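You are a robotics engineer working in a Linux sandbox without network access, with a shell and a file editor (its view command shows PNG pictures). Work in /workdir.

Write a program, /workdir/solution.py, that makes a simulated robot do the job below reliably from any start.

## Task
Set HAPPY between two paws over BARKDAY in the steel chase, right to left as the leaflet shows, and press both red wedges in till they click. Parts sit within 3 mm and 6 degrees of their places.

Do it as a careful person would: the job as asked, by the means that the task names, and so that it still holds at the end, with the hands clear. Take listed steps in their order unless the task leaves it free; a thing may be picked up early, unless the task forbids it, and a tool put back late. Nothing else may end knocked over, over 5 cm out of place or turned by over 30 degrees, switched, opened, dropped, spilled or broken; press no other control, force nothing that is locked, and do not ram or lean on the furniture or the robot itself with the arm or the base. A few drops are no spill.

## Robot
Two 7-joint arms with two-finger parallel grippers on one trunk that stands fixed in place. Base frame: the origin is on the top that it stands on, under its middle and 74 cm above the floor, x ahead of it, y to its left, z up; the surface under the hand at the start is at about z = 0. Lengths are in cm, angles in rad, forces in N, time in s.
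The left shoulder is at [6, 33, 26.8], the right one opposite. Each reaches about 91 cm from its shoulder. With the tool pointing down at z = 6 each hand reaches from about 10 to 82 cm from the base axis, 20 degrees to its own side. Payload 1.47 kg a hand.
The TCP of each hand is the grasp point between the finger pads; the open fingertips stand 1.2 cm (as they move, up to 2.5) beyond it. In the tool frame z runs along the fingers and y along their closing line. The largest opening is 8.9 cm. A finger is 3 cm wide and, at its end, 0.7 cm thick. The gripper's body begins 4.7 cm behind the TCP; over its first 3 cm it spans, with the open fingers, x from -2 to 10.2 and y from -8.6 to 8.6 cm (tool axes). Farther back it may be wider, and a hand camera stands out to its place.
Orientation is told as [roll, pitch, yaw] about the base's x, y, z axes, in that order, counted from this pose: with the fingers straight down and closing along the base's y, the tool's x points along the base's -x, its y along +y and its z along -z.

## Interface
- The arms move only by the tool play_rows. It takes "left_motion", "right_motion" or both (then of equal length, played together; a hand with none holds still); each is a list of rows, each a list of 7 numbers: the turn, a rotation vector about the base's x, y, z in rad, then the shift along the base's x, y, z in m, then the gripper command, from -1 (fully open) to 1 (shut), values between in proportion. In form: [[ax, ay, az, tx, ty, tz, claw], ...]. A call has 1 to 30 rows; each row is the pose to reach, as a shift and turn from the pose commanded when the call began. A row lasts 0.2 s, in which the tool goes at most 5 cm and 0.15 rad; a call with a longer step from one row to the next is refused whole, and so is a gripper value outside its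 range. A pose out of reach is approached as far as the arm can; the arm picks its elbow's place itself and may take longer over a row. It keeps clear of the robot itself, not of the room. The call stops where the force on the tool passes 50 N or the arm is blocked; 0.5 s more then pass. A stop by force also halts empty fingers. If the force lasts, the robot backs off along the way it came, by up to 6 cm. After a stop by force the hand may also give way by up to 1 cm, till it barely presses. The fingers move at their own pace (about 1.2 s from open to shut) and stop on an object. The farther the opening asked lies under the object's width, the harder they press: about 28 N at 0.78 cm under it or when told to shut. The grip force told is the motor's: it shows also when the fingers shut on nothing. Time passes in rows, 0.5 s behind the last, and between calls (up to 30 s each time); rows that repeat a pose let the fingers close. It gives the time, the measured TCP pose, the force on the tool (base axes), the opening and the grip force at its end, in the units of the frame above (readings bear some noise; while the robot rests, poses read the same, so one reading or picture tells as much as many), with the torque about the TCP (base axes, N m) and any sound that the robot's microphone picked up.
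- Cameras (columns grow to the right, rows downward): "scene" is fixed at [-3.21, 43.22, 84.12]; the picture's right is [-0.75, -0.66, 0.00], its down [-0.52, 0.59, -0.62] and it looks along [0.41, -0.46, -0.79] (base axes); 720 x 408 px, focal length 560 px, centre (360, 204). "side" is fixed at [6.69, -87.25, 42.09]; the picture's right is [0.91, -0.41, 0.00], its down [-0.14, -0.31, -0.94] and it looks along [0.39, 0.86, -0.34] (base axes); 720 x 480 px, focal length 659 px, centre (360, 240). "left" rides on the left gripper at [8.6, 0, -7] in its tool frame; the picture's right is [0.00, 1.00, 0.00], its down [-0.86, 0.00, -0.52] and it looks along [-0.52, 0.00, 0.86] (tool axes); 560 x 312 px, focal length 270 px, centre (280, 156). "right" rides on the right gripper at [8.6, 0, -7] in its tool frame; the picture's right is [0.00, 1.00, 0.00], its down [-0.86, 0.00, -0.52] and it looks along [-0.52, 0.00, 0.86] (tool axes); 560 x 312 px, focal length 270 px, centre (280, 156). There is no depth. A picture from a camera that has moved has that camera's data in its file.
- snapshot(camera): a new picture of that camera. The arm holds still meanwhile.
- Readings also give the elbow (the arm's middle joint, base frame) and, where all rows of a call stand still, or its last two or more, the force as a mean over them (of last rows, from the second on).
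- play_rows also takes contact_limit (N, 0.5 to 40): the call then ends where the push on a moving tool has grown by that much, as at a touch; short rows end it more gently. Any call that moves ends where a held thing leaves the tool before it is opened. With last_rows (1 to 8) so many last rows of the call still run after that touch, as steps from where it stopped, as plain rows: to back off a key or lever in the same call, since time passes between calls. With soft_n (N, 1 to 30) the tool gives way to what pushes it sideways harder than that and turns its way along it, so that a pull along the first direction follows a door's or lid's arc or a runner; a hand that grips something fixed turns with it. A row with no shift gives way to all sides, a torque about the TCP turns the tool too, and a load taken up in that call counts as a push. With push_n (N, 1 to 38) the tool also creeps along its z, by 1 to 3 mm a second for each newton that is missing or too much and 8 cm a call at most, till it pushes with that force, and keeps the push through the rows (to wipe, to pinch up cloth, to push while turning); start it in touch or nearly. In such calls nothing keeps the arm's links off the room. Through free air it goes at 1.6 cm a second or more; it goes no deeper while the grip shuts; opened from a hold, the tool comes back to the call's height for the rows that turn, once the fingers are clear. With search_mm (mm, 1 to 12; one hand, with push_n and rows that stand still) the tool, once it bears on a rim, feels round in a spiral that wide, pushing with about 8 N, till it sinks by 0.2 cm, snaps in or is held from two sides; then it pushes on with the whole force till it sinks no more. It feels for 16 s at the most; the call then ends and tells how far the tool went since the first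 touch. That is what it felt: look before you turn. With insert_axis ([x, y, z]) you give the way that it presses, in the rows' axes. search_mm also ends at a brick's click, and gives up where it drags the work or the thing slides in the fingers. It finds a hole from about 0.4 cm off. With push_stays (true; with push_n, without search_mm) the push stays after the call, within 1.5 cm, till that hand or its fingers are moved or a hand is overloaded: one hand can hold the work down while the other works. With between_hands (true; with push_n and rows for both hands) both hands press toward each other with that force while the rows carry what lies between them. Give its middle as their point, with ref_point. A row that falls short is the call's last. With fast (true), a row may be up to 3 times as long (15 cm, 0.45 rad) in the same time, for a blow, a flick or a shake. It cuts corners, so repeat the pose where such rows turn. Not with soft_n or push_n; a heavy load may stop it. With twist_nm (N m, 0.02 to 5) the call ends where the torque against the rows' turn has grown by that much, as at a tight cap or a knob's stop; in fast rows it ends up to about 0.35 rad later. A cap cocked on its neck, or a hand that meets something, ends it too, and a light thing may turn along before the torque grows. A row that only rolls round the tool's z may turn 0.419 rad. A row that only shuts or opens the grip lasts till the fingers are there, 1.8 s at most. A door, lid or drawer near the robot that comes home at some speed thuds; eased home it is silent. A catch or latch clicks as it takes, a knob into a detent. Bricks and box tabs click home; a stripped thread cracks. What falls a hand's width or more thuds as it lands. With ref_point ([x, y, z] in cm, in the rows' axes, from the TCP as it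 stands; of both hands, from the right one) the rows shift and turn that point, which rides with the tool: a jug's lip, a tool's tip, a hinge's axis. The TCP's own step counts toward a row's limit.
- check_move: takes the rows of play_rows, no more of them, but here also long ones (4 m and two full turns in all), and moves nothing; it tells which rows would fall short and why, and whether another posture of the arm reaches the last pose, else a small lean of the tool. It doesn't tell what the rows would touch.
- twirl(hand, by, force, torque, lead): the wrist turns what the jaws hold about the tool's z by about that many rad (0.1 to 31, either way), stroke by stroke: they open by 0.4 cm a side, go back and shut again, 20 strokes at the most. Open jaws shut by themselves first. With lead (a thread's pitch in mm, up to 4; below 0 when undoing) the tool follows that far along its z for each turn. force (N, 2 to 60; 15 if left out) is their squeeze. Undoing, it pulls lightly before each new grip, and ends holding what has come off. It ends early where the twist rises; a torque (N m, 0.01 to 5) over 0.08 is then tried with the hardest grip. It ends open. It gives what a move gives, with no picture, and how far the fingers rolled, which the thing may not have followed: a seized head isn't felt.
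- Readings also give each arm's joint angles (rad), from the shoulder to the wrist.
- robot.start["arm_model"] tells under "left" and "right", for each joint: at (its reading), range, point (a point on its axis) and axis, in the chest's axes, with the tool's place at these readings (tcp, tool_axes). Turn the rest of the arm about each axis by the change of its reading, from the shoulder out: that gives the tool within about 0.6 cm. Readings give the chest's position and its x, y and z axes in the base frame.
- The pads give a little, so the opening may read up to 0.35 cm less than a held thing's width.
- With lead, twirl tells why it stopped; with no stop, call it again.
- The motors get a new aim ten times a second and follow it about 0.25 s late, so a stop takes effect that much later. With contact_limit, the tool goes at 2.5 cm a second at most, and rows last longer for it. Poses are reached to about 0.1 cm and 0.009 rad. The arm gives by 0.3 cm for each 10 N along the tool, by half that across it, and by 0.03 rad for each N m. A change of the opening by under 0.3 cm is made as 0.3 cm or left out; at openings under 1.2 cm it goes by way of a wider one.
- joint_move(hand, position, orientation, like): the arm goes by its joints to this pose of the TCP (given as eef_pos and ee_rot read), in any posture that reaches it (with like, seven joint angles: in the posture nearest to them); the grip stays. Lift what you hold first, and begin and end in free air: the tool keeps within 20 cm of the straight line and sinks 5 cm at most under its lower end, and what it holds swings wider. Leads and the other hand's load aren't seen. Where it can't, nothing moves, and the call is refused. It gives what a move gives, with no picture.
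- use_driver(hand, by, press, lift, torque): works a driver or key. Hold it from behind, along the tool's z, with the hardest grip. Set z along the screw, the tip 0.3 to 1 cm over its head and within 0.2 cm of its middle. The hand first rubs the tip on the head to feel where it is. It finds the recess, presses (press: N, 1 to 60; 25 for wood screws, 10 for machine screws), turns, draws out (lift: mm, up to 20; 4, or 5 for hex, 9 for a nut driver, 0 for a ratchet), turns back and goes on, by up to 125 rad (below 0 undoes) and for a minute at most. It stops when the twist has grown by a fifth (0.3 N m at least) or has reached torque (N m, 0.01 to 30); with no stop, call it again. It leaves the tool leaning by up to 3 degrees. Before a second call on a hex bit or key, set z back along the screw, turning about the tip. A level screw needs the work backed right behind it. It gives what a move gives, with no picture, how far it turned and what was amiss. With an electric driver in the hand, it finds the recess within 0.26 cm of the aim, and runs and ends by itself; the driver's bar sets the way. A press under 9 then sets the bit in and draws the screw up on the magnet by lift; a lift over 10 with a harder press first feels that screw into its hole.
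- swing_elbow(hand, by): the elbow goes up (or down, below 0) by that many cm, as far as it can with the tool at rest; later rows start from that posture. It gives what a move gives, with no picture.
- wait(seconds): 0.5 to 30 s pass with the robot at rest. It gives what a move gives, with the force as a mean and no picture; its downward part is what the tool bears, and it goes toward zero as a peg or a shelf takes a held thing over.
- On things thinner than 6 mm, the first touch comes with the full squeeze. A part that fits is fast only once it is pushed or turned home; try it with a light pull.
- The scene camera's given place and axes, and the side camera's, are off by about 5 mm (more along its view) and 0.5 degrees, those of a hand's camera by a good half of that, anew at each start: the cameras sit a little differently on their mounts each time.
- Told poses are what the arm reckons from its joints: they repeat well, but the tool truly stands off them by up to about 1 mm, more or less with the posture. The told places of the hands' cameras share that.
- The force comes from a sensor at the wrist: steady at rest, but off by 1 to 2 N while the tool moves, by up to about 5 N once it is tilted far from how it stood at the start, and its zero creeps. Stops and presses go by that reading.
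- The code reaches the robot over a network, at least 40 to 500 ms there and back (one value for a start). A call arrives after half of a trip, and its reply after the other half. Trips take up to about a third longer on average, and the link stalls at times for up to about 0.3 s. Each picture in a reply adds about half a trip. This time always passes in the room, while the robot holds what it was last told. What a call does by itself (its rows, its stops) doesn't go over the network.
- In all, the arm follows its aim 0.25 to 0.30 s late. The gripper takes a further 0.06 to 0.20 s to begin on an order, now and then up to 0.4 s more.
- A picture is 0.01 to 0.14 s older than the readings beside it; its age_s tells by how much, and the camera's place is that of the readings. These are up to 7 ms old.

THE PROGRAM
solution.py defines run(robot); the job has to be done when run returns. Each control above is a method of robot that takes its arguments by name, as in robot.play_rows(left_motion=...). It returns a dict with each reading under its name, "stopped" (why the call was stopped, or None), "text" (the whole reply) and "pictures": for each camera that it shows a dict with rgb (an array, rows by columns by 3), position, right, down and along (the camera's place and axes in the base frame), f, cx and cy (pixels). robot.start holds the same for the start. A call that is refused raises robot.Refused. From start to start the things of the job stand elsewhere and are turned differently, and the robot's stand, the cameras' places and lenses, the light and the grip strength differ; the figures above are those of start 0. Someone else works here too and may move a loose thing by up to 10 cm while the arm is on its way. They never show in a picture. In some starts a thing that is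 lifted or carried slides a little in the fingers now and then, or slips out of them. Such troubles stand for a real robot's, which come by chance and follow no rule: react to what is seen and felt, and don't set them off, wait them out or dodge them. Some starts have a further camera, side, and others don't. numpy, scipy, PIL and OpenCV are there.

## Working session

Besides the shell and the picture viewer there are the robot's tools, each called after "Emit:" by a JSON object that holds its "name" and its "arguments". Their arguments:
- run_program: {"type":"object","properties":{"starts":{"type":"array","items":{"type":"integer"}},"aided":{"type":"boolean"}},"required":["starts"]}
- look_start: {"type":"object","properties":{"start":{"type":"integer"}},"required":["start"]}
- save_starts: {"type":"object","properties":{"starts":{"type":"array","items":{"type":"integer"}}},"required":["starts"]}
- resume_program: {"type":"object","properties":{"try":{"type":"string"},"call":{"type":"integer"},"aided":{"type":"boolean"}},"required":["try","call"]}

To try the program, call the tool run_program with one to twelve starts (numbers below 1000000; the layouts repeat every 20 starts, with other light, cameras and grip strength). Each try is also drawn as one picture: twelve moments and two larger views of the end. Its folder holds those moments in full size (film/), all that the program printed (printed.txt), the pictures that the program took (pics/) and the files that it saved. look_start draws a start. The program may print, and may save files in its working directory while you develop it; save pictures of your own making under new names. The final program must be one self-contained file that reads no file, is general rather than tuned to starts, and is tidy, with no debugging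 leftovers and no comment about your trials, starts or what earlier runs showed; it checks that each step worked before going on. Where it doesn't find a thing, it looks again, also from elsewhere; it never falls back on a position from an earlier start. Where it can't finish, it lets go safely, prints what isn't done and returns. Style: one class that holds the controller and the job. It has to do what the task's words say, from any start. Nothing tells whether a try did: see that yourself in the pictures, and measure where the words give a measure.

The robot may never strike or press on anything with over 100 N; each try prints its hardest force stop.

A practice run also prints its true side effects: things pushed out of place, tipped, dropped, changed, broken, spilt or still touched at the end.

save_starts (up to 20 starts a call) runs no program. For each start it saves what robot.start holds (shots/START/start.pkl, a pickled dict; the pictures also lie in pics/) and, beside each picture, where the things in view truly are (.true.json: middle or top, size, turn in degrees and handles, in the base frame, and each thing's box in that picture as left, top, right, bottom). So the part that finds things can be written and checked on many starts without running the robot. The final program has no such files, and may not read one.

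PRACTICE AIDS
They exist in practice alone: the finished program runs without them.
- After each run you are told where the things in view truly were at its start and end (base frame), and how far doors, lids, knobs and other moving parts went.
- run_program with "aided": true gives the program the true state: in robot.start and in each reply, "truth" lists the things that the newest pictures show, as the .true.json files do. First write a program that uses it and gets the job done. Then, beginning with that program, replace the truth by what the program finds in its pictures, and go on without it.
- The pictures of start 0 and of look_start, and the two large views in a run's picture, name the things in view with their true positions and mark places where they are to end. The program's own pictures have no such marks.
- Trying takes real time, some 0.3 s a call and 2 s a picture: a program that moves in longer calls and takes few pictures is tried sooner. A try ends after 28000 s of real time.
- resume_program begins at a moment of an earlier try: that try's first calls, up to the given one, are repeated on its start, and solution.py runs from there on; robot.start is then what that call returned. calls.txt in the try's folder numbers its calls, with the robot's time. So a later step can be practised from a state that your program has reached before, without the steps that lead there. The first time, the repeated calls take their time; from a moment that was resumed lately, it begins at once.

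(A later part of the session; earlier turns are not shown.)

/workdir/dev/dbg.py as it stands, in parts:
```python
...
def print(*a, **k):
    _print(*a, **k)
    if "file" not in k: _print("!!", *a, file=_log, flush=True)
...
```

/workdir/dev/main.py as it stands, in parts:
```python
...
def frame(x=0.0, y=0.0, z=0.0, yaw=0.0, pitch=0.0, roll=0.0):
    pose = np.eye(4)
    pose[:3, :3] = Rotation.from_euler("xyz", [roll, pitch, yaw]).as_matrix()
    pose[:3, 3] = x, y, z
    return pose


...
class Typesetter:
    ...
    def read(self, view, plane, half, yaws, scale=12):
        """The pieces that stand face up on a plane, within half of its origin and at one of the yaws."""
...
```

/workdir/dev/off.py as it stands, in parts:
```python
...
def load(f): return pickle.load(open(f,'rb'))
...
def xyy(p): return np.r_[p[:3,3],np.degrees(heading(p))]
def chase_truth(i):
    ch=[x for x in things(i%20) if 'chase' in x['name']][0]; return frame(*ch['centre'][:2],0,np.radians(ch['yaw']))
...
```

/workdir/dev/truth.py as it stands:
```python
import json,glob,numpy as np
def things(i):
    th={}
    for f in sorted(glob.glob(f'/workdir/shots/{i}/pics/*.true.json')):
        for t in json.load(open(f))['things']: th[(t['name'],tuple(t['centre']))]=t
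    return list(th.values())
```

```bash
cd /workdir && grep -n -B22 '^!!' runs/019_start23/log.txt | cut -c1-250
```

```text
183-   spot [ 0.12  0.14  0.   -0.78]
184-#152 289.0 r fill>pick>straight [24.   26.7   8.02] [-0.    0.2  -2.21] F [0.3, 0.0, -1.3] op 3.51 j3 0.6 
185-#153 292.2 r feed>shift>straight [24.06 26.72  5.85] [-0.    0.2  -2.21] F [0.7, 0.4, -1.2] op 3.51 j3 0.6 
186-   feed left 0.0
187-#154 293.8 r fill>pick>set_opening [24.02 26.71  5.92] [-0.   0.2 -2.2] F [-0.4, 0.0, 0.3] op 2.56 j3 0.6 
188-#155 295.6 r fill>pick>straight [24.04 26.63 10.5 ] [ 0.    0.2  -2.21] F [0.3, 0.3, -1.2] op 2.56 j3 0.7 
189-#157 298.3 r fill>put_down>travel [35.12 14.23 10.45] [ 0.   0.2 -2.2] F [0.2, 0.4, -1.1] op 2.52 j3 0.8 
190-#158 299.8 r fill>put_down>straight [35.16 14.25  6.92] [ 0.   0.2 -2.2] F [0.4, 0.4, -1.5] op 2.52 j3 0.7 
191-#159 304.5 r feed>shift>straight [35.14 14.27  3.52] [ 0.   0.2 -2.2] F [0.6, 0.3, -0.9] op 2.52 j3 0.6 TOUCH
192-   feed left 0.51
193-#160 305.9 r put_down>release>set_opening [35.14 14.27  3.51] [ 0.   0.2 -2.2] F [0.9, 0.4, -1.3] op 3.51 j3 0.6 
194-#161 308.0 r put_down>release>straight [35.18 14.2  10.47] [ 0.   0.2 -2.2] F [0.4, 0.5, -1.1] op 3.51 j3 0.7 
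195-== PLAN P ('left', 1, -1) from [  35.     14.      1.17 -125.73] up [0. 0. 1.] [34.7   1.51 -0.    0.  ] goal None
196-#163 313.4 r use>park>travel [ 30.69 -36.73  34.04] [ 0. -0.  3.] F [0.5, -0.3, -0.4] op 3.51 j3 0.1 
197-#165 319.4 l fill>pick>travel [35.39 14.56 10.48] [-0.    0.    0.95] F [-0.2, -0.1, -0.1] op 3.51 j3 -0.1 
198-#166 PIC 028 left compose>fill>pick
199-   read P:0.90/0.69
200-   spot [-0.05 -0.12 -0.    0.13]
201-#167 321.7 l fill>pick>straight [35.31 14.69  5.89] [-0.    0.    0.95] F [-0.4, -0.3, -0.2] op 3.51 j3 -0.1 
202-#168 324.9 l feed>shift>straight [35.37 14.71  3.69] [-0.    0.    0.95] F [-0.3, 0.1, -0.3] op 3.51 j3 -0.1 
203-   feed left 0.0
204-#169 326.6 l fill>pick>set_opening [35.37 14.71  3.7 ] [-0.    0.    0.95] F [-0.2, -0.1, -0.2] op 0.0 j3 -0.1 
205:!! Taking stock again: the P is no longer between the fingers
--
601-   read wedge:0.97/1.00
602-   spot [0.18 0.08 0.   0.74]
603-#499 979.7 r fill>pick>straight [21.93 23.74  8.27] [-0.   0.  -2.2] F [0.5, -0.6, -0.8] op 3.51 j3 0.4 
604-#500 982.9 r feed>shift>straight [21.9  23.75  6.02] [-0.   0.  -2.2] F [0.4, -0.4, -0.9] op 3.51 j3 0.3 
605-   feed left 0.0
606-#501 984.3 r fill>pick>set_opening [21.9  23.75  6.03] [-0.   0.  -2.2] F [0.6, -0.5, -0.4] op 2.52 j3 0.3 
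607-#502 986.2 r fill>pick>straight [21.9  23.7  10.47] [-0.01  0.   -2.2 ] F [-0.2, -0.3, -0.7] op 2.52 j3 0.4 
608-#504 989.1 r fill>insert>travel [29.46  4.78 10.57] [ 0.    0.   -1.58] F [-0.1, -0.5, -1.0] op 2.52 j3 0.5 
609-#505 PIC 083 right compose>fill>insert
610-   chase [ 0.05 -0.06  0.   -0.33]
611-#506 991.2 r fill>insert>straight [29.45  5.23  7.53] [ 0.    0.   -1.58] F [0.3, -0.5, -1.0] op 2.52 j3 0.4 
612-#507 994.0 r feed>shift>straight [29.46  5.25  5.75] [ 0.   -0.   -1.58] F [0.2, -0.3, -1.1] op 2.52 j3 0.4 
613-   feed left 0.0
614-#508 996.9 r feed>shift>straight [29.42  4.55  5.82] [ 0.    0.01 -1.58] F [0.3, 1.4, -0.8] op 2.52 j3 0.4 TOUCH
615-   feed left 0.31
616-#509 999.5 r feed>shift>straight [29.43  4.59  4.47] [ 0.    0.01 -1.58] F [-0.1, 0.6, 0.5] op 2.52 j3 0.4 TOUCH
617-   feed left 0.5
618-#510 1001.0 r insert>release>set_opening [29.42  4.5   4.44] [ 0.    0.01 -1.58] F [0.5, -0.3, -0.6] op 3.51 j3 0.4 
619-#511 1003.0 r insert>release>straight [29.41  4.51 10.48] [ 0.    0.01 -1.58] F [0.3, -0.4, -0.9] op 3.51 j3 0.5 
620-#512 PIC 084 right compose>fill>insert
621-   read paw:0.91/1.00 wedge:0.89/0.74
622-   spot [-0.66 -0.07  0.    0.19]
623:!! Taking stock again: the wedge is not seen in its place
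--
811-#693 1380.3 r find_chase>view_of>travel [20.99 -3.59 16.74] [-0.    0.31  3.14] F [1.3, -0.4, -1.5] op 3.51 j3 0.8 
812-#694 PIC 114 right proof_read>find_chase>view_of
813-   chase [-0.08  0.01  0.    0.21]
814-   read Y:0.95/1.00 Y:0.95/1.00 D:0.94/1.00 R:0.93/0.99 A:0.93/1.00 K:0.93/1.00 paw:0.93/1.00 P:0.92/1.00 wedge:0.92/1.00 P:0.92/1.00 A:0.91/1.00 H:0.90/0.97 wedge:0.90/1.00 A:0.89/1.00 B:0.89/1.00 paw:0.89/1.00
815-   proof True [(0.04, 0.01), (0.04, 0.04), (0.03, -0.01), (0.02, -0.01), (0.01, -0.02), (-0.01, -0.01), (-0.03, -0.02), (0.02, 0.01), (0.02, 0.0), (-0.01, -0.01), (-0.01, -0.03), (-0.01, -0.03), (-0.02, -0.02), (-0.05, -0.01), (-0.11, 0.03), (-0.
816-#696 1387.1 r compose>lock>travel [23.8   2.34 11.98] [ 0.    0.07 -0.74] F [-0.2, -1.3, -1.1] op 0.0 j3 0.1 
817-#697 1389.7 r compose>lock>travel [24.62  4.14 10.53] [-0. -0.  0.] F [0.6, -0.7, -0.5] op 0.0 j3 0.1 
818-#698 1391.1 r compose>lock>straight [24.64  4.13  6.4 ] [-0.  0.  0.] F [0.2, -1.2, -0.7] op 0.0 j3 0.2 
819-#699 1393.4 r feed>shift>straight [24.67  4.14  5.43] [-0.  0.  0.] F [0.3, -0.8, 0.0] op 0.0 j3 0.2 TOUCH
820-   feed left 0.58
821-#700 1394.6 r lock>shift>straight [24.67  4.18  5.42] [ 0.  0. -0.] F [1.3, -1.9, 3.8] op 0.0 j3 0.2 
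822-#701 1395.8 r lock>shift>straight [24.68  4.19  5.41] [-0.  0.  0.] F [-0.8, -3.6, 6.8] op 0.0 j3 0.2 
823-#702 1397.0 r lock>shift>straight [24.68  4.18  5.41] [0. 0. 0.] F [0.1, -2.5, 7.6] op 0.0 j3 0.2 
824-#703 1398.2 r lock>shift>straight [24.68  4.18  5.41] [0. 0. 0.] F [-1.1, -2.6, 11.2] op 0.0 j3 0.2 
825-#704 1399.4 r lock>shift>straight [24.67  4.18  5.4 ] [0. 0. 0.] F [-1.6, -3.7, 13.5] op 0.0 j3 0.2 
826-#705 1400.6 r lock>shift>straight [24.67  4.17  5.4 ] [ 0.01 -0.   -0.  ] F [-0.8, -3.4, 16.5] op 0.0 j3 0.2 
827-#706 1401.8 r lock>shift>straight [24.67  4.17  5.4 ] [ 0.01 -0.    0.  ] F [-1.4, -2.3, 18.3] op 0.0 j3 0.2 
828-#707 1403.1 r lock>shift>straight [24.66  4.17  5.39] [ 0.01 -0.01 -0.  ] F [-0.8, -4.3, 22.1] op 0.0 j3 0.2 
829-#708 1404.3 r lock>shift>straight [24.66  4.16  5.39] [ 0.01 -0.01  0.  ] F [-1.3, -3.7, 23.9] op 0.0 j3 0.2 
830-#709 1405.5 r lock>shift>straight [24.65  4.15  5.38] [ 0.01 -0.01  0.  ] F [-0.7, -3.6, 27.4] op 0.0 j3 0.2 
831-#710 1406.7 r lock>shift>straight [24.65  4.14  5.38] [ 0.02 -0.01  0.  ] F [-1.3, -2.6, 28.8] op 0.0 j3 0.2 
832-#711 1407.9 r lock>shift>straight [24.65  4.15  5.35] [ 0.02 -0.01  0.  ] F [0.2, -3.0, 30.2] op 0.0 j3 0.2 
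833:!! Taking stock again: the arm fell short
834-#712 1410.5 r free_hand>set_opening [24.64  4.21  5.54] [ 0.02 -0.01  0.  ] F [-0.2, -0.4, 1.7] op 3.49 j3 0.2 
835-#713 1412.3 r rise>shift>straight [24.24  3.41  8.89] [-0. -0. -0.] F [0.7, -0.8, -0.7] op 3.49 j3 0.2 
836:!! Taking stock again: the arm fell short
```

```bash
cd /workdir && cat dev/off.py; grep -n "def lock" -A42 dev/main_v2.py | tail -28; sed -n 205,260p runs/019_start23/log.txt | grep -v CHECK | cut -c1-200
```

```text
"""offline helpers: fake robot + views from saved pkl"""
import sys,pickle,glob,time; sys.path.insert(0,'/workdir/dev')
import numpy as np, main
from main import *
from truth import things
from PIL import Image
np.set_printoptions(precision=2,suppress=True,linewidth=190)
def load(f): return pickle.load(open(f,'rb'))
def setter(i): return Typesetter(Record(start=load(f'/workdir/shots/{i%20}/start.pkl')))
def view(t,f):
    d=load(f) if isinstance(f,str) else f; t.state=d['last']; t.hand=d['hand'] if d['hand'] in SIDE else t.hand; return t.develop(d['hand'],d['pic'])
def xyy(p): return np.r_[p[:3,3],np.degrees(heading(p))]
def chase_truth(i):
    ch=[x for x in things(i%20) if 'chase' in x['name']][0]; return frame(*ch['centre'][:2],0,np.radians(ch['yaw']))
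def overlay(t,v,rgb,items,s=1):
    im=cv2.resize(np.clip(rgb*1.3,0,255).astype(np.uint8),None,fx=s,fy=s,interpolation=cv2.INTER_CUBIC)
    for pose,ols in items:
        for o in ols:
            for u in t.project(v,apply(pose,o.points)):
                if np.abs(u).max()<2000: cv2.circle(im,tuple(np.round((u+.5)*s-.5).astype(int).tolist()),0,(255,255,0),-1)
    return im
def sheet(ims,cols,out='/workdir/tmp/a.png'):
    h=max(i.shape[0] for i in ims); w=max(i.shape[1] for i in ims); M=np.zeros((h*((len(ims)+cols-1)//cols),w*cols,3),np.uint8)
    for k,i in enumerate(ims): M[k//cols*h:k//cols*h+i.shape[0],k%cols*w:k%cols*w+i.shape[1]]=i
    Image.fromarray(M).save(out)
import copy
def restore(t,d):
    for k,v in d['self'].items(): setattr(t,k,copy.deepcopy(v))
    t.state=d['last']; t.hand=d['hand'] if d['hand'] in SIDE else t.hand
    for h in SIDE: t.arms[h].aim=t.measured(h); t.arms[h].opening=t.state[h+'_opening']
def at(run,n):
    d=load(f'/workdir/runs/{run}/{n:03d}.pkl'); t=setter(int(run.split('start')[1])); restore(t,d); return t,view(t,d),d
1060-        self.travel(self.above(self.chase @ local))
1061-        self.straight(frame(z=1.2) @ self.chase @ local)
1062-        idle = self.force[2]
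1063-        self.feed([0, 0, -1.6], 3, enough=1.6)
1064-        for _ in range(20):
1065-            self.shift([0, 0, -0.1])
1066-            push = self.force[2] - idle
1067-            if push > 41 or (slot.locked and push > 10):
1068-                break
1069-        self.rise()
1070-        self.set_opening(4.0)
1071-        if not slot.locked:
1072-            raise RuntimeError("a wedge did not click")
1073-
1074-    # ------------------------------------------------------------------ the job
1075-
1076-    def advance(self, slot):
1077-        """One step toward a filled slot."""
1078-        self.slot = slot
1079-        if slot.seen is not None:
1080-            self.lock(slot)
1081-            return
1082-        plan = self.plan(slot)
1083-        slot.tried.append((plan.hand, plan.flip))
1084-        slot.locked = False
1085-        self.pick(plan)
1086-        if plan.goal is None:
1087-            self.insert(slot)
!! Taking stock again: the P is no longer between the fingers
#170 328.2 l free_hand>set_opening [35.37 14.71  3.69] [-0.    0.    0.95] F [0.0, -0.1, -0.1] op 3.49 j3 -0.1 
#171 330.2 l rise>shift>straight [35.33 14.67 10.57] [-0.    0.    0.95] F [-0.2, -0.2, -0.2] op 3.49 j3 -0.1 
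#172 332.0 l get_bearings>survey>set_opening [35.32 14.66 10.54] [-0.    0.    0.95] F [-0.3, -0.1, -0.3] op 8.83 j3 -0.1 
#174 336.0 l get_bearings>survey>travel [27.96 12.94 38.03] [-0.    0.35 -0.01] F [-0.3, 0.0, -0.3] op 8.83 j3 -0.2 
#175 PIC 029 left get_bearings>survey
#177 342.6 l use>park>travel [30.03 30.24 35.08] [0.   0.1  2.37] F [-0.3, -0.2, -0.3] op 8.83 j3 0.0 
#178 345.6 l use>park>travel [30.72 36.72 34.04] [ 0.    0.   -2.99] F [-0.4, -0.2, -0.2] op 8.83 j3 0.1 
#179 347.4 r get_bearings>survey>set_opening [ 30.7  -36.7   34.02] [ 0. -0.  3.] F [0.6, -0.5, -0.4] op 8.88 j3 0.1 
#181 353.6 r get_bearings>survey>travel [ 28.75 -19.87  36.9 ] [-0.    0.25 -0.91] F [0.0, -0.1, -0.9] op 8.88 j3 -0.2 
#182 356.6 r get_bearings>survey>travel [ 28.   -13.01  38.04] [0.   0.35 0.  ] F [-0.4, -0.1, 0.2] op 8.88 j3 -0.2 
#183 PIC 030 right get_bearings>survey
#184 361.1 r get_bearings>survey>set_opening [ 28.   -13.02  38.04] [0.   0.35 0.  ] F [-0.5, -0.4, 0.3] op 8.88 j3 -0.2 
#186 367.3 r get_bearings>survey>travel [ 28.96 -19.27  38.01] [ 0.    0.35 -2.68] F [0.7, 0.5, -1.4] op 8.88 j3 0.3 
#187 373.1 r get_bearings>survey>travel [ 29.97 -25.64  37.96] [0.   0.34 0.86] F [-0.3, -0.6, 0.9] op 8.88 j3 0.8 
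#188 374.6 r get_bearings>survey>travel [ 30.01 -25.99  37.97] [0.   0.35 0.7 ] F [-0.4, -0.4, 1.2] op 8.88 j3 0.8 
#189 PIC 031 right get_bearings>survey
#191 381.2 r use>park>travel [ 30.75 -36.54  34.06] [0.   0.01 2.95] F [0.1, -0.2, -0.6] op 8.88 j3 0.2 
#192 382.4 r use>park>travel [ 30.72 -36.73  33.98] [-0.01 -0.    2.99] F [0.2, -0.2, -0.2] op 8.88 j3 0.2 
#193 383.8 r use>park>reset_posture [ 30.74 -36.79  34.02] [-0.01 -0.    2.99] F [0.1, -0.4, -0.1] op 8.88 j3 0.0 
#194 384.8 l get_bearings>survey>set_opening [30.71 36.71 34.04] [ 0.  0. -3.] F [-0.3, 0.0, -0.1] op 8.83 j3 0.1 
#196 391.0 l get_bearings>survey>travel [30.04 26.25 37.89] [ 0.    0.35 -0.74] F [-0.4, -0.1, 0.2] op 8.83 j3 0.8 
#197 392.2 l get_bearings>survey>travel [30.06 26.02 37.99] [-0.    0.35 -0.7 ] F [-0.4, 0.0, -0.1] op 8.83 j3 0.8 
#198 PIC 032 left get_bearings>survey
   survey [ 26.83  -3.5    0.   -90.  ] [array([  26.17,   24.83,    0.  , -126.  ]), array([  24.5 ,  -32.83,    0.  , -105.  ])]
#200 402.2 l read_case>view_of>travel [26.27 25.74 24.59] [-0.    0.08 -3.05] F [-0.2, 0.0, 0.3] op 8.83 j3 0.3 
#201 404.8 l read_case>view_of>travel [25.11 25.6  20.55] [0.   0.   2.51] F [0.0, -0.1, -0.4] op 8.83 j3 0.2 
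#202 PIC 033 left take_stock>read_case>view_of
   read wedge:0.96/1.00 Y:0.94/0.92 A:0.93/0.97 O:0.91/0.93 B:0.90/1.00 E:0.90/0.89 K:0.88/0.89
#204 408.9 l use>park>travel [30.73 36.75 33.96] [ 0.  0. -3.] F [-0.1, 0.0, -0.3] op 8.83 j3 0.1 
#206 411.6 r read_case>view_of>travel [ 23.29 -32.54  20.56] [-0.   -0.    2.88] F [0.3, 0.1, -0.7] op 8.88 j3 0.1 
#207 PIC 034 right take_stock>read_case>view_of
   read Y:0.96/1.00 A:0.95/1.00 D:0.94/1.00 F:0.94/1.00 paw:0.93/1.00 R:0.93/1.00 W:0.91/1.00 wedge:0.90/1.00 P:0.89/1.00
#209 416.3 r find_chase>view_of>travel [20.81 -3.48 16.72] [ 0.    0.31 -3.14] F [1.2, 0.3, -0.8] op 8.88 j3 1.0 
#210 PIC 035 right proof_read>find_chase>view_of
   chase [-0.02  0.15  0.   -0.1 ]
   read A:0.94/1.00 H:0.93/1.00 paw:0.91/1.00
   proof True [(0.02, 0.02), (0.03, 0.02), (0.02, 0.03), None, None, None, None, None, None, None, None, None, None, None, None, None]
#212 421.2 r use>park>travel [ 30.74 -36.78  34.03] [-0.    0.    2.99] F [0.5, 0.3, -0.4] op 8.88 j3 -0.0 
#213 422.2 l hunt>views_round>set_opening [30.73 36.73 33.95] [ 0.  0. -3.] F [0.0, 0.0, -0.1] op 8.83 j3 0.1 
#215 428.4 l views_round>view_of>travel [33.46 19.34 17.98] [ 0.   -0.27  0.88] F [0.0, 0.1, 0.0] op 8.83 j3 0.1 
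#216 430.8 l views_round>view_of>travel [34.18 14.44 13.4 ] [ 0.   -0.35  0.24] F [-0.4, 0.2, -0.4] op 8.83 j3 0.1 
#217 PIC 036 left hunt>views_round>view_of
#219 435.9 l views_round>view_of>travel [35.66 13.55 13.39] [-0.   -0.35  1.8 ] F [-0.2, 0.4, -0.4] op 8.83 j3 0.3 
#220 PIC 037 left hunt>views_round>view_of
#222 440.4 l views_round>view_of>travel [30.4  18.16 11.69] [0.   0.31 2.55] F [-0.1, 0.1, -0.3] op 8.83 j3 0.2 
#223 PIC 038 left hunt>views_round>view_of
#225 445.4 l views_round>view_of>travel [36.6  14.98 13.39] [-0.   -0.35 -2.94] F [-0.3, 0.0, -0.3] op 8.83 j3 0.4 
#226 PIC 039 left hunt>views_round>view_of
#228 450.4 l views_round>view_of>travel [35.08 15.87 13.33] [-0.   -0.35 -1.34] F [-0.2, -0.2, -0.1] op 8.83 j3 0.5 
#229 PIC 040 left hunt>views_round>view_of
== SEEK P at [35.37 14.71  2.  ] 5 views -> None
#230 454.8 l hunt>views_round>set_opening [35.09 15.86 13.34] [-0.   -0.35 -1.34] F [-0.1, 0.1, -0.2] op 8.83 j3 0.5 
#232 456.9 l views_round>view_of>travel [36.06  8.51 13.01] [-0.   -0.35 -1.48] F [-0.3, 0.2, -0.4] op 8.83 j3 0.6 
#233 PIC 041 left hunt>views_round>view_of
#235 462.1 l views_round>view_of>travel [37.27  7.38 13.03] [ 0.01 -0.35 -3.09] F [-0.1, 0.1, -0.1] op 8.83 j3 0.5 
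```

```bash
cd /workdir && export PYTHONPATH=dev:$PYTHONPATH && python - <<'E'
import pickle, cv2, numpy as np
ims=[]
for n in (28,84):
    d=pickle.load(open(f'runs/019_start23/{n:03d}.pkl','rb'))
    ims.append(cv2.resize(d['pic']['rgb'],None,fx=2,fy=2,interpolation=cv2.INTER_CUBIC))
    for t in d['truth'] or []:
        if any(k in str(t) for k in ('letter P','wedge','P ')): print(n,str(t)[:300])
cv2.imwrite('tmp/a.png',np.vstack(ims)[...,::-1])
E
```

```text
28 {'name': 'red locking wedge', 'centre': [21.4, 23.1, 3.5], 'size': [1.4, 2.5, 2.1], 'yaw': -127.0, 'tilt': 0, 'foot_top_z': [2.4, 4.5]}
84 {'name': 'red locking wedge', 'centre': [29.3, 4.1, 1.8], 'size': [1.4, 2.5, 2.1], 'yaw': -90.0, 'tilt': 30, 'foot_top_z': [0.6, 3.1]}
```

View /workdir/tmp/a.png

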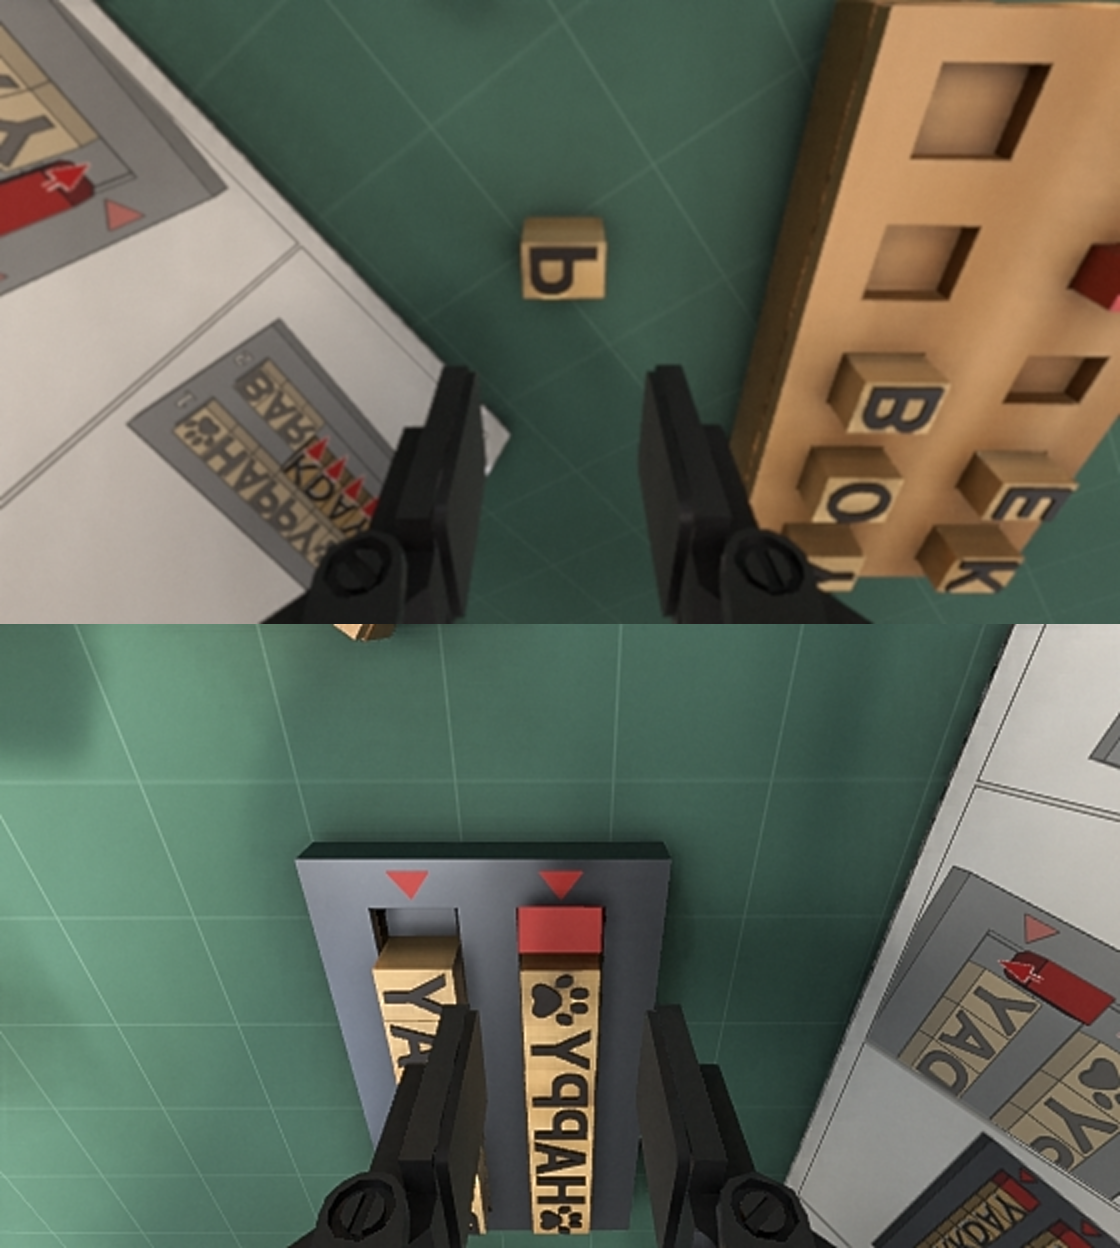

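```bash
cd /workdir && export PYTHONPATH=dev:$PYTHONPATH && python - <<'E'
import pickle, cv2, numpy as np
for n in range(81,116):
    d=pickle.load(open(f'runs/019_start23/{n:03d}.pkl','rb'))
    for t in d['truth'] or []:
        if 'wedge' in t['name']: print(n,d['who'][-20:],t['centre'],t['yaw'],t['tilt'],t['foot_top_z'])
E
sed -n 623,812p runs/019_start23/log.txt | grep  '==\|!!\|proof\|feed left\|spot\|heard' | cut -c1-200; grep -n -B8 '^!!' runs/019_start22/log.txt | tail -14 | cut -c1-420
```

```text
81 compose>fill>insert [21.4, 23.1, 3.5] -126.0 0 [2.4, 4.5]
82 compose>fill>pick [21.4, 23.1, 3.5] -126.0 0 [2.4, 4.5]
83 compose>fill>insert [29.4, 4.0, 8.0] -91.0 0 [6.9, 9.0]
84 compose>fill>insert [29.3, 4.1, 1.8] -90.0 30 [0.6, 3.1]
85 get_bearings>survey [29.3, 4.1, 1.8] -90.0 30 [0.6, 3.1]
86 get_bearings>survey [29.3, 4.1, 1.8] -90.0 30 [0.6, 3.1]
87 get_bearings>survey [29.3, 4.1, 1.8] -90.0 30 [0.6, 3.1]
88 get_bearings>survey [29.3, 4.1, 1.8] -90.0 30 [0.6, 3.1]
89 get_bearings>survey [29.3, 4.1, 1.8] -90.0 30 [0.6, 3.1]
90 get_bearings>survey [29.3, 4.1, 1.8] -90.0 30 [0.6, 3.1]
91 ck>read_case>view_of [29.3, 4.1, 1.8] -90.0 30 [0.6, 3.1]
92 ck>read_case>view_of [29.3, 4.1, 1.8] -90.0 30 [0.6, 3.1]
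93 d>find_chase>view_of [29.3, 4.1, 1.8] -90.0 30 [0.6, 3.1]
94 d>find_chase>view_of [29.3, 4.1, 1.8] -90.0 30 [0.6, 3.1]
95 d>find_chase>view_of [29.3, 4.1, 1.8] -90.0 30 [0.6, 3.1]
96 >views_round>view_of [29.3, 4.1, 1.8] -90.0 30 [0.6, 3.1]
97 >views_round>view_of [29.3, 4.1, 1.8] -90.0 30 [0.6, 3.1]
98 >views_round>view_of [29.3, 4.1, 1.8] -90.0 30 [0.6, 3.1]
99 >views_round>view_of [29.3, 4.1, 1.8] -90.0 30 [0.6, 3.1]
100 >views_round>view_of [29.3, 4.1, 1.8] -90.0 30 [0.6, 3.1]
101 >views_round>view_of [35.0, 12.7, 1.1] -89.0 0 [0.0, 2.1]
102 >views_round>view_of [35.0, 12.7, 1.1] -89.0 0 [0.0, 2.1]
103 >views_round>view_of [35.0, 12.7, 1.1] -89.0 0 [0.0, 2.1]
104 >views_round>view_of [35.0, 12.7, 1.1] -89.0 0 [0.0, 2.1]
105 >views_round>view_of [35.0, 12.7, 1.1] -89.0 0 [0.0, 2.1]
106 compose>fill>pick [35.0, 12.7, 1.1] -89.0 0 [0.0, 2.1]
107 compose>fill>insert [29.4, -7.6, 7.8] -90.0 0 [6.8, 8.9]
108 compose>fill>insert [29.4, 4.0, 1.9] -90.0 0 [0.8, 2.9]
109 d>find_chase>view_of [29.4, 4.0, 1.9] -90.0 0 [0.8, 2.9]
110 compose>fill>pick [29.4, 4.0, 1.8] -90.0 0 [0.7, 2.8]
111 compose>fill>pick [29.4, 4.0, 1.8] -90.0 0 [0.7, 2.8]
112 compose>fill>insert [29.4, 4.0, 1.8] -90.0 0 [0.7, 2.8]
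113 compose>fill>insert [29.4, 4.0, 1.8] -90.0 0 [0.7, 2.8]
114 d>find_chase>view_of [29.4, 4.0, 1.8] -90.0 0 [0.7, 2.8]
115 get_bearings>survey [29.4, 4.0, 1.8] -90.0 0 [0.7, 2.8]
!! Taking stock again: the wedge is not seen in its place
#565 PIC 093 right proof_read>find_chase>view_of
#569 PIC 094 right proof_read>find_chase>view_of
#572 PIC 095 right proof_read>find_chase>view_of
   proof True [(0.04, 0.02), (0.04, 0.02), (0.03, 0.01), (0.02, 0.01), (0.01, -0.01), (0.0, -0.01), (0.0, -0.02), (0.02, 0.01), (0.03, 0.02), (-0.01, -0.0), (-0.02, -0.01), (-0.03, 0.02), (-0.02, 0.03
== SEEK wedge at [29.42  3.6   2.  ] 5 views -> ('wedge', 0.7, array([29.42,  4.29,  1.82, 90.31]), 'up', array([-0.45, -0.04,  0.89]), False)
== PLAN wedge ('left', 1, 1) from [29.42  4.29  1.82 90.31] up [-0.45 -0.04  0.89] [36.42  2.46 -0.04 -0.  ] goal [35.   13.    1.05 90.88] up [-0.  0.  1.] [35.58  2.2   0.   -0.46]
   feed left 0.0
   feed left 0.57
== SEEK wedge at [35. 13.  2.] 5 views -> ('wedge', 0.98, array([ 34.92,  12.9 ,   1.05, -88.67]), 'up', array([ 0., -0.,  1.]), True)
== PLAN wedge ('left', 1, -1) from [ 34.92  12.9    1.05 -88.67] up [ 0. -0.  1.] [34.66  2.18  0.    0.  ] goal None
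   spot [ 0.03  0.09  0.   -0.47]
   feed left 0.0
   feed left 0.0
   feed left 0.29
   feed left 0.56
   spot [-0.17  0.12  0.    0.09]
#643 PIC 109 left proof_read>find_chase>view_of
   proof True [(-0.0, 0.03), (0.05, 0.03), (0.01, 0.01), (-0.01, -0.03), (-0.02, -0.04), (-0.01, 0.0), (0.03, -0.0), (0.01, 0.02), (0.04, 0.02), (-0.01, 0.0), (-0.01, 0.0), (-0.01, 0.01), (0.0, 0.03),
   feed left 0.48
#653 1299.4 l lock>shift>straight [29.31  4.27  5.22] [-0.   -0.01  0.  ] F [-1.0, 2.7, 18.5] op 0.0 j3 0.7  heard: snap
== PLAN wedge ('right', 0, 1) from [  19.46  -39.93    3.45 -105.29] up [0. 0. 1.] [15.38  3.35 -0.   -0.38] goal [  29.    -18.      1.05 -105.29] up [-0.  0.  1.] [27.64  2.3   0.   -0.38]
   spot [-0.03 -0.09  0.   -0.49]
   feed left 0.0
   feed left 0.47
== PLAN wedge ('right', 1, 1) from [  29.    -18.      1.05 -105.29] up [-0.  0.  1.] [28.18  3.84 -0.    0.  ] goal None
   spot [0.12 0.14 0.   0.19]
   feed left 0.0
   feed left 0.0
   feed left 0.27
   feed left 0.5
   spot [0.   0.04 0.   0.54]
#694 PIC 114 right proof_read>find_chase>view_of
285-#218 382.2 r fill>pick>set_opening [34.48 -1.9   6.1 ] [-0.    0.   -1.18] F [0.0, 0.4, 0.6] op 2.52 j3 0.2 
286-#219 383.9 r fill>pick>straight [34.44 -1.94 10.51] [-0.    0.   -1.18] F [0.1, 0.4, 0.0] op 2.52 j3 0.2 
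287-#221 388.5 r fill>insert>travel [ 37.09 -12.1   10.47] [ 0.   -0.    3.08] F [0.1, 0.5, 0.1] op 0.0 j3 0.2  stopped in row 20 (right hand): the held thing left the tool; the commanded pose is now the measured one
288:!! Taking stock again: stopped in row 20 (right hand): the held thing left the tool; the commanded pose is now the measured one
--
539-#433 PIC 081 right proof_read>find_chase>view_of
540-   chase [ 0.03 -0.04  0.    0.03]
541-   read Y:0.96/1.00 K:0.96/1.00 A:0.95/1.00 A:0.95/1.00 A:0.95/1.00 H:0.95/1.00 paw:0.94/1.00 R:0.94/1.00 D:0.93/1.00 B:0.93/1.00 Y:0.92/1.00 paw:0.92/1.00 P:0.91/1.00 P:0.91/1.00 wedge:0.80/1.00
542-#435 769.7 r find_chase>view_of>travel [32.32 -8.63 16.69] [-0.    0.32  1.85] F [0.2, 0.0, 0.9] op 3.53 j3 1.0 
543-#436 PIC 082 right proof_read>find_chase>view_of
544-   chase [-0.   -0.02  0.    0.01]
545-   read Y:0.96/1.00 A:0.96/1.00 A:0.95/1.00 K:0.95/1.00 A:0.95/1.00 R:0.94/1.00 H:0.94/1.00 D:0.94/1.00 paw:0.93/1.00 Y:0.93/1.00 P:0.92/1.00 paw:0.92/1.00 P:0.91/1.00 B:0.91/1.00 wedge:0.81/1.00
546-   proof False [(0.01, 0.0), (0.01, -0.03), (0.0, -0.0), (-0.02, -0.02), (-0.02, -0.01), (-0.03, -0.02), (-0.06, -0.02), (0.02, -0.01), (0.02, -0.03), (-0.02, -0.01), (-0.02, -0.02), (-0.02, -0.02), (-0.02, -0.02), (-0.03, 0.0), None, None]
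547:!! Taking stock again: the lines are not as they were set
```

```bash
cd /workdir && python - <<'E'
# all wedge insertions in all logged runs
import glob,re
for f in sorted(glob.glob('runs/01[3-9]*/log.txt')):
    L=open(f).read().split('\n')
    for i,l in enumerate(L):
        if 'insert' in l and 'PIC' in l and i+2<len(L) and 'wedge' in L[i+1] and 'spot' in L[i+2] and 'release' in L[i-1]:
            fl=[x.split()[-1] for x in L[i-10:i] if 'feed left' in x]
            print(f[5:16], fl, L[i+1].strip()[:50], L[i+2].strip())
E
```

```text
014_start20 ['0.0', '0.23', '0.56'] read wedge:0.96/0.74 paw:0.92/1.00 spot [ 0.04 -0.04  0.   -0.33]
014_start20 ['0.0', '0.31', '0.5'] read Y:0.93/1.00 wedge:0.82/0.74 spot [-0.17  0.07  0.    0.08]
014_start23 ['0.0', '0.33', '0.58'] read wedge:0.96/0.74 paw:0.90/1.00 spot [-0.04  0.05  0.    0.08]
014_start23 ['0.0', '0.37', '0.51'] read Y:0.90/1.00 wedge:0.85/0.74 spot [-0.22 -0.05  0.    0.26]
014_start25 ['0.0', '0.52', '0.54'] read paw:0.90/1.00 wedge:0.85/0.80 spot [-0.16  0.04  0.   -0.59]
014_start25 ['0.0', '0.46', '0.55'] read Y:0.93/1.00 wedge:0.86/0.83 spot [-0.16  0.03  0.   -2.21]
014_start26 ['0.0', '0.48', '0.61'] read wedge:0.96/0.74 paw:0.88/0.94 spot [-0.02 -0.04  0.    0.93]
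014_start26 ['0.0', '0.44', '0.52'] read wedge:0.95/0.83 Y:0.91/1.00 spot [-0.03 -0.06  0.   -0.04]
014_start27 ['0.0', '0.3', '0.57'] read wedge:0.98/0.74 paw:0.89/1.00 spot [-0.03 -0.06  0.    0.46]
014_start27 ['0.0', '0.18', '0.51'] read wedge:0.98/0.74 Y:0.93/1.00 spot [0.06 0.05 0.   0.47]
014_start38 ['0.0', '0.24', '0.51'] read wedge:0.98/0.74 paw:0.92/1.00 spot [0.04 0.05 0.   0.67]
014_start38 ['0.0', '0.41', '0.52'] read wedge:0.97/0.74 Y:0.93/1.00 spot [ 0.05 -0.05 -0.   -0.67]
014_start39 ['0.0', '0.35', '0.62'] read wedge:0.99/0.74 paw:0.89/0.99 spot [-0.03 -0.    0.   -0.15]
014_start39 ['0.0', '0.25', '0.53'] read wedge:0.98/0.74 Y:0.93/1.00 spot [0.06 0.01 0.   0.75]
019_start22 ['0.0', '0.19', '0.53'] read wedge:0.98/0.94 paw:0.87/0.99 spot [-0.24 -0.03  0.    0.57]
019_start22 ['0.0', '0.35', '0.63'] read paw:0.94/1.00 wedge:0.81/0.80 spot [-0.17  0.08  0.    1.64]
019_start22 ['0.0', '0.3', '0.51'] read wedge:0.97/1.00 Y:0.92/0.98 spot [ 0.02 -0.01  0.    2.  ]
019_start23 ['0.0', '0.31', '0.5'] read paw:0.91/1.00 wedge:0.89/0.74 spot [-0.66 -0.07  0.    0.19]
019_start23 ['0.0', '0.29', '0.56'] read paw:0.92/0.74 wedge:0.85/0.74 spot [-0.17  0.12  0.    0.09]
019_start23 ['0.0', '0.27', '0.5'] read wedge:0.96/0.74 Y:0.92/1.00 spot [0.   0.04 0.   0.54]
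019_start24 ['0.0', '0.24', '0.58'] read wedge:0.96/0.74 paw:0.91/1.00 spot [-0.02 -0.02  0.    0.4 ]
019_start24 ['0.0', '0.26', '0.61'] read wedge:0.95/0.74 Y:0.93/1.00 spot [ 0.02 -0.16  0.   -0.56]
019_start28 ['0.0', '0.41', '0.55'] read wedge:0.95/0.74 paw:0.91/0.92 spot [ 0.   -0.07  0.   -0.5 ]
019_start28 ['0.0', '0.28', '1.31'] read wedge:0.96/0.74 Y:0.92/0.98 spot [0.03 0.06 0.   0.6 ]
019_start32 ['0.0', '0.3', '0.51'] read wedge:0.95/0.74 paw:0.88/1.00 spot [ 0.02 -0.05  0.   -0.33]
019_start32 ['0.0', '0.34', '0.7'] read wedge:0.95/0.74 Y:0.93/1.00 spot [ 0.02  0.04 -0.    0.24]
019_start33 ['0.0', '0.27', '0.53'] read paw:0.92/0.72 wedge:0.87/0.77 spot [-0.12  0.02  0.    1.57]
019_start33 ['0.0', '0.29', '0.5'] read Y:0.91/0.88 wedge:0.87/0.86 spot [-0.21  0.07  0.    1.69]
```

```bash
cd /workdir && export PYTHONPATH=dev:$PYTHONPATH && python - <<'E'
import pickle, cv2, numpy as np,glob
from off import *
for run in ['019_start22','019_start33','014_start25','014_start23','014_start20','019_start28']:
  for f in sorted(glob.glob(f'runs/{run}/*.pkl')):
    d=load(f)
    for t in d['truth'] or []:
        if 'wedge' in t['name'] and 1.5<t['centre'][2]<2.6 and 'survey' not in d['who']:
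            loc=np.linalg.inv(chase_truth(int(run[-2:])))@frame(*t['centre'],np.radians(t['yaw']))
            print(run,f[-7:-4],d['who'][-20:],xyy(loc),t['tilt'],t['foot_top_z'])
E
sed -n 547,700p runs/019_start22/log.txt | grep  '==\|!!\|proof \|feed left\|spot\|heard' | cut -c1-200
```

```text
019_start22 079 compose>fill>insert [-7.45  2.41  1.8  -0.  ] 17 [0.6, 3.1]
019_start22 080 d>find_chase>view_of [-7.45  2.41  1.8  -0.  ] 17 [0.6, 3.1]
019_start22 081 d>find_chase>view_of [-7.45  2.41  1.8  -0.  ] 17 [0.6, 3.1]
019_start22 082 d>find_chase>view_of [-7.45  2.41  1.8  -0.  ] 17 [0.6, 3.1]
019_start22 089 ck>read_case>view_of [-7.45  2.41  1.8  -0.  ] 17 [0.6, 3.1]
019_start22 090 ck>read_case>view_of [-7.45  2.41  1.8  -0.  ] 17 [0.6, 3.1]
019_start22 091 d>find_chase>view_of [-7.45  2.41  1.8  -0.  ] 17 [0.6, 3.1]
019_start22 092 d>find_chase>view_of [-7.45  2.41  1.8  -0.  ] 17 [0.6, 3.1]
019_start22 093 d>find_chase>view_of [-7.45  2.41  1.8  -0.  ] 17 [0.6, 3.1]
019_start22 094 >views_round>view_of [-7.45  2.41  1.8  -0.  ] 17 [0.6, 3.1]
019_start22 095 >views_round>view_of [-7.45  2.41  1.8  -0.  ] 17 [0.6, 3.1]
019_start22 096 >views_round>view_of [-7.45  2.41  1.8  -0.  ] 17 [0.6, 3.1]
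019_start22 097 >views_round>view_of [-7.45  2.41  1.8  -0.  ] 17 [0.6, 3.1]
019_start22 098 >views_round>view_of [-7.45  2.41  1.8  -0.  ] 17 [0.6, 3.1]
019_start22 106 compose>fill>insert [  -7.45    2.41    1.9  -178.  ] 0 [0.8, 2.9]
019_start22 107 d>find_chase>view_of [  -7.45    2.41    1.9  -178.  ] 0 [0.8, 2.9]
019_start22 108 compose>fill>pick [  -7.45    2.41    1.8  -180.  ] 0 [0.7, 2.8]
019_start22 109 compose>fill>insert [  -7.45    2.41    1.8  -180.  ] 0 [0.7, 2.8]
019_start22 110 compose>fill>insert [  -7.45    2.41    1.8  -180.  ] 0 [0.7, 2.8]
019_start22 111 d>find_chase>view_of [  -7.45    2.41    1.8  -180.  ] 0 [0.7, 2.8]
019_start22 112 d>find_chase>view_of [  -7.45    2.41    1.8  -180.  ] 0 [0.7, 2.8]
019_start33 063 compose>fill>insert [-7.52  2.41  1.9   1.  ] 0 [0.8, 2.9]
019_start33 064 d>find_chase>view_of [-7.52  2.41  1.9   1.  ] 0 [0.8, 2.9]
019_start33 065 compose>fill>pick [-7.52  2.41  1.8   1.  ] 0 [0.7, 2.8]
019_start33 066 compose>fill>insert [-7.52  2.41  1.8   1.  ] 0 [0.7, 2.8]
019_start33 067 compose>fill>insert [-7.52  2.41  1.8   1.  ] 0 [0.7, 2.8]
019_start33 068 d>find_chase>view_of [-7.52  2.41  1.8   1.  ] 0 [0.7, 2.8]
019_start33 069 d>find_chase>view_of [-7.52  2.41  1.8   1.  ] 0 [0.7, 2.8]
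014_start25 061 advance>insert [-7.51  2.48  1.9  -2.  ] 0 [0.8, 2.9]
014_start25 062 d>find_chase>view_of [-7.51  2.48  1.9  -2.  ] 0 [0.8, 2.9]
014_start25 063 advance>pick [-7.51  2.48  1.8  -1.  ] 0 [0.7, 2.8]
014_start25 064 advance>insert [-7.51  2.48  1.8  -1.  ] 0 [0.7, 2.8]
014_start25 065 advance>insert [-7.51  2.48  1.8  -1.  ] 0 [0.7, 2.8]
014_start25 066 d>find_chase>view_of [-7.51  2.48  1.8  -1.  ] 0 [0.7, 2.8]
014_start25 067 d>find_chase>view_of [-7.51  2.48  1.8  -1.  ] 0 [0.7, 2.8]
014_start23 066 advance>insert [-7.4  2.5  1.9  0. ] 0 [0.8, 2.9]
014_start23 067 d>find_chase>view_of [-7.4  2.5  1.9  0. ] 0 [0.8, 2.9]
014_start23 068 advance>pick [-7.4  2.5  1.8  0. ] 0 [0.7, 2.8]
014_start23 069 advance>pick [-7.4  2.5  1.8  0. ] 0 [0.7, 2.8]
014_start23 070 advance>insert [-7.4  2.5  1.8  0. ] 0 [0.7, 2.8]
014_start23 071 advance>insert [-7.4  2.5  1.8  0. ] 0 [0.7, 2.8]
014_start23 072 d>find_chase>view_of [-7.4  2.5  1.8  0. ] 0 [0.7, 2.8]
014_start23 075 ck>read_case>view_of [-7.4  2.5  1.8  0. ] 0 [0.7, 2.8]
014_start23 076 ck>read_case>view_of [-7.4  2.5  1.8  0. ] 0 [0.7, 2.8]
014_start23 077 d>find_chase>view_of [-7.4  2.5  1.8  0. ] 0 [0.7, 2.8]
014_start23 078 d>find_chase>view_of [-7.4  2.5  1.8  0. ] 0 [0.7, 2.8]
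014_start23 081 ck>read_case>view_of [-7.4  2.5  1.8  0. ] 0 [0.7, 2.8]
014_start23 082 ck>read_case>view_of [-7.4  2.5  1.8  0. ] 0 [0.7, 2.8]
014_start23 083 d>find_chase>view_of [-7.4  2.5  1.8  0. ] 0 [0.7, 2.8]
014_start23 084 d>find_chase>view_of [-7.4  2.5  1.8  0. ] 0 [0.7, 2.8]
014_start23 085 d>find_chase>view_of [-7.4  2.5  1.8  0. ] 0 [0.7, 2.8]
014_start20 061 advance>insert [-7.48  2.32  1.9   0.  ] 0 [0.8, 2.9]
014_start20 062 d>find_chase>view_of [-7.48  2.32  1.9   0.  ] 0 [0.8, 2.9]
014_start20 063 advance>pick [-7.48  2.32  1.8   0.  ] 0 [0.7, 2.8]
014_start20 064 advance>insert [-7.48  2.32  1.8   0.  ] 0 [0.7, 2.8]
014_start20 065 advance>insert [-7.48  2.32  1.8   0.  ] 0 [0.7, 2.8]
014_start20 066 d>find_chase>view_of [-7.48  2.32  1.8   0.  ] 0 [0.7, 2.8]
014_start20 067 d>find_chase>view_of [-7.48  2.32  1.8   0.  ] 0 [0.7, 2.8]
019_start28 065 compose>fill>insert [-7.46  2.37  1.9  -1.  ] 0 [0.8, 2.9]
019_start28 066 d>find_chase>view_of [-7.46  2.37  1.9  -1.  ] 0 [0.8, 2.9]
019_start28 067 compose>fill>pick [-7.46  2.37  1.8   0.  ] 0 [0.7, 2.8]
019_start28 068 compose>fill>insert [-7.46  2.37  1.8   0.  ] 0 [0.7, 2.8]
019_start28 069 compose>fill>insert [-7.46  2.37  1.8   0.  ] 0 [0.7, 2.8]
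019_start28 070 d>find_chase>view_of [-7.46  2.37  1.8   0.  ] 0 [0.7, 2.8]
019_start28 071 d>find_chase>view_of [-7.46  2.37  1.8   0.  ] 0 [0.7, 2.8]
!! Taking stock again: the lines are not as they were set
   proof True [(-0.01, -0.01), (-0.0, -0.03), (-0.01, -0.01), (-0.02, -0.03), (-0.02, -0.02), (-0.02, -0.03), (-0.05, -0.03), (-0.0, -0.01), (0.01, -0.03), (-0.02, -0.01), (-0.02, -0.02), (-0.02, -0.0
== SEEK wedge at [ 40.63 -17.66   2.  ] 5 views -> ('wedge', 0.68, array([ 41.12, -17.67,   1.99,  -6.36]), 'up', array([-0.28,  0.03,  0.96]), False)
== PLAN wedge ('right', 1, 1) from [ 41.12 -17.67   1.99  -6.36] up [-0.28  0.03  0.96] [39.36  5.78  0.03  0.2 ] goal [ 31.   -27.     1.05  -6.43] up [ 0. -0.  1.] [26.16  5.94 -0.   -0.08]
   feed left 0.0
   feed left 0.55
== SEEK wedge at [ 31. -27.   2.] 5 views -> ('wedge', 0.94, array([ 30.92, -27.11,   1.05,  -6.51]), 'up', array([ 0., -0.,  1.]), True)
== PLAN wedge ('right', 1, -1) from [ 30.92 -27.11   1.05  -6.51] up [ 0. -0.  1.] [24.72  2.78  0.    0.  ] goal None
   spot [ 0.   -0.02  0.   -0.29]
   feed left 0.0
   feed left 0.0
   feed left 0.35
   feed left 0.63
   spot [-0.17  0.08  0.    1.64]
   proof True [(0.03, 0.0), (0.04, -0.03), (0.04, 0.01), (0.03, -0.01), (0.03, 0.0), (0.02, 0.0), (-0.03, -0.01), (0.02, -0.0), (0.03, -0.01), (0.0, 0.0), (0.01, -0.01), (0.01, -0.02), (0.01, -0.02), 
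   feed left 0.56
#574 1029.9 r lock>shift>straight [ 41.3  -17.81   5.29] [ 0.01  0.01 -1.7 ] F [-1.9, 0.1, 17.4] op 0.0 j3 0.4  heard: snap
== PLAN wedge ('right', 1, 1) from [  35.31  -54.25    3.45 -100.18] up [0. 0. 1.] [35.8   5.14  0.    0.  ] goal None
   spot [-0.01 -0.01  0.   -0.22]
   feed left 0.0
```

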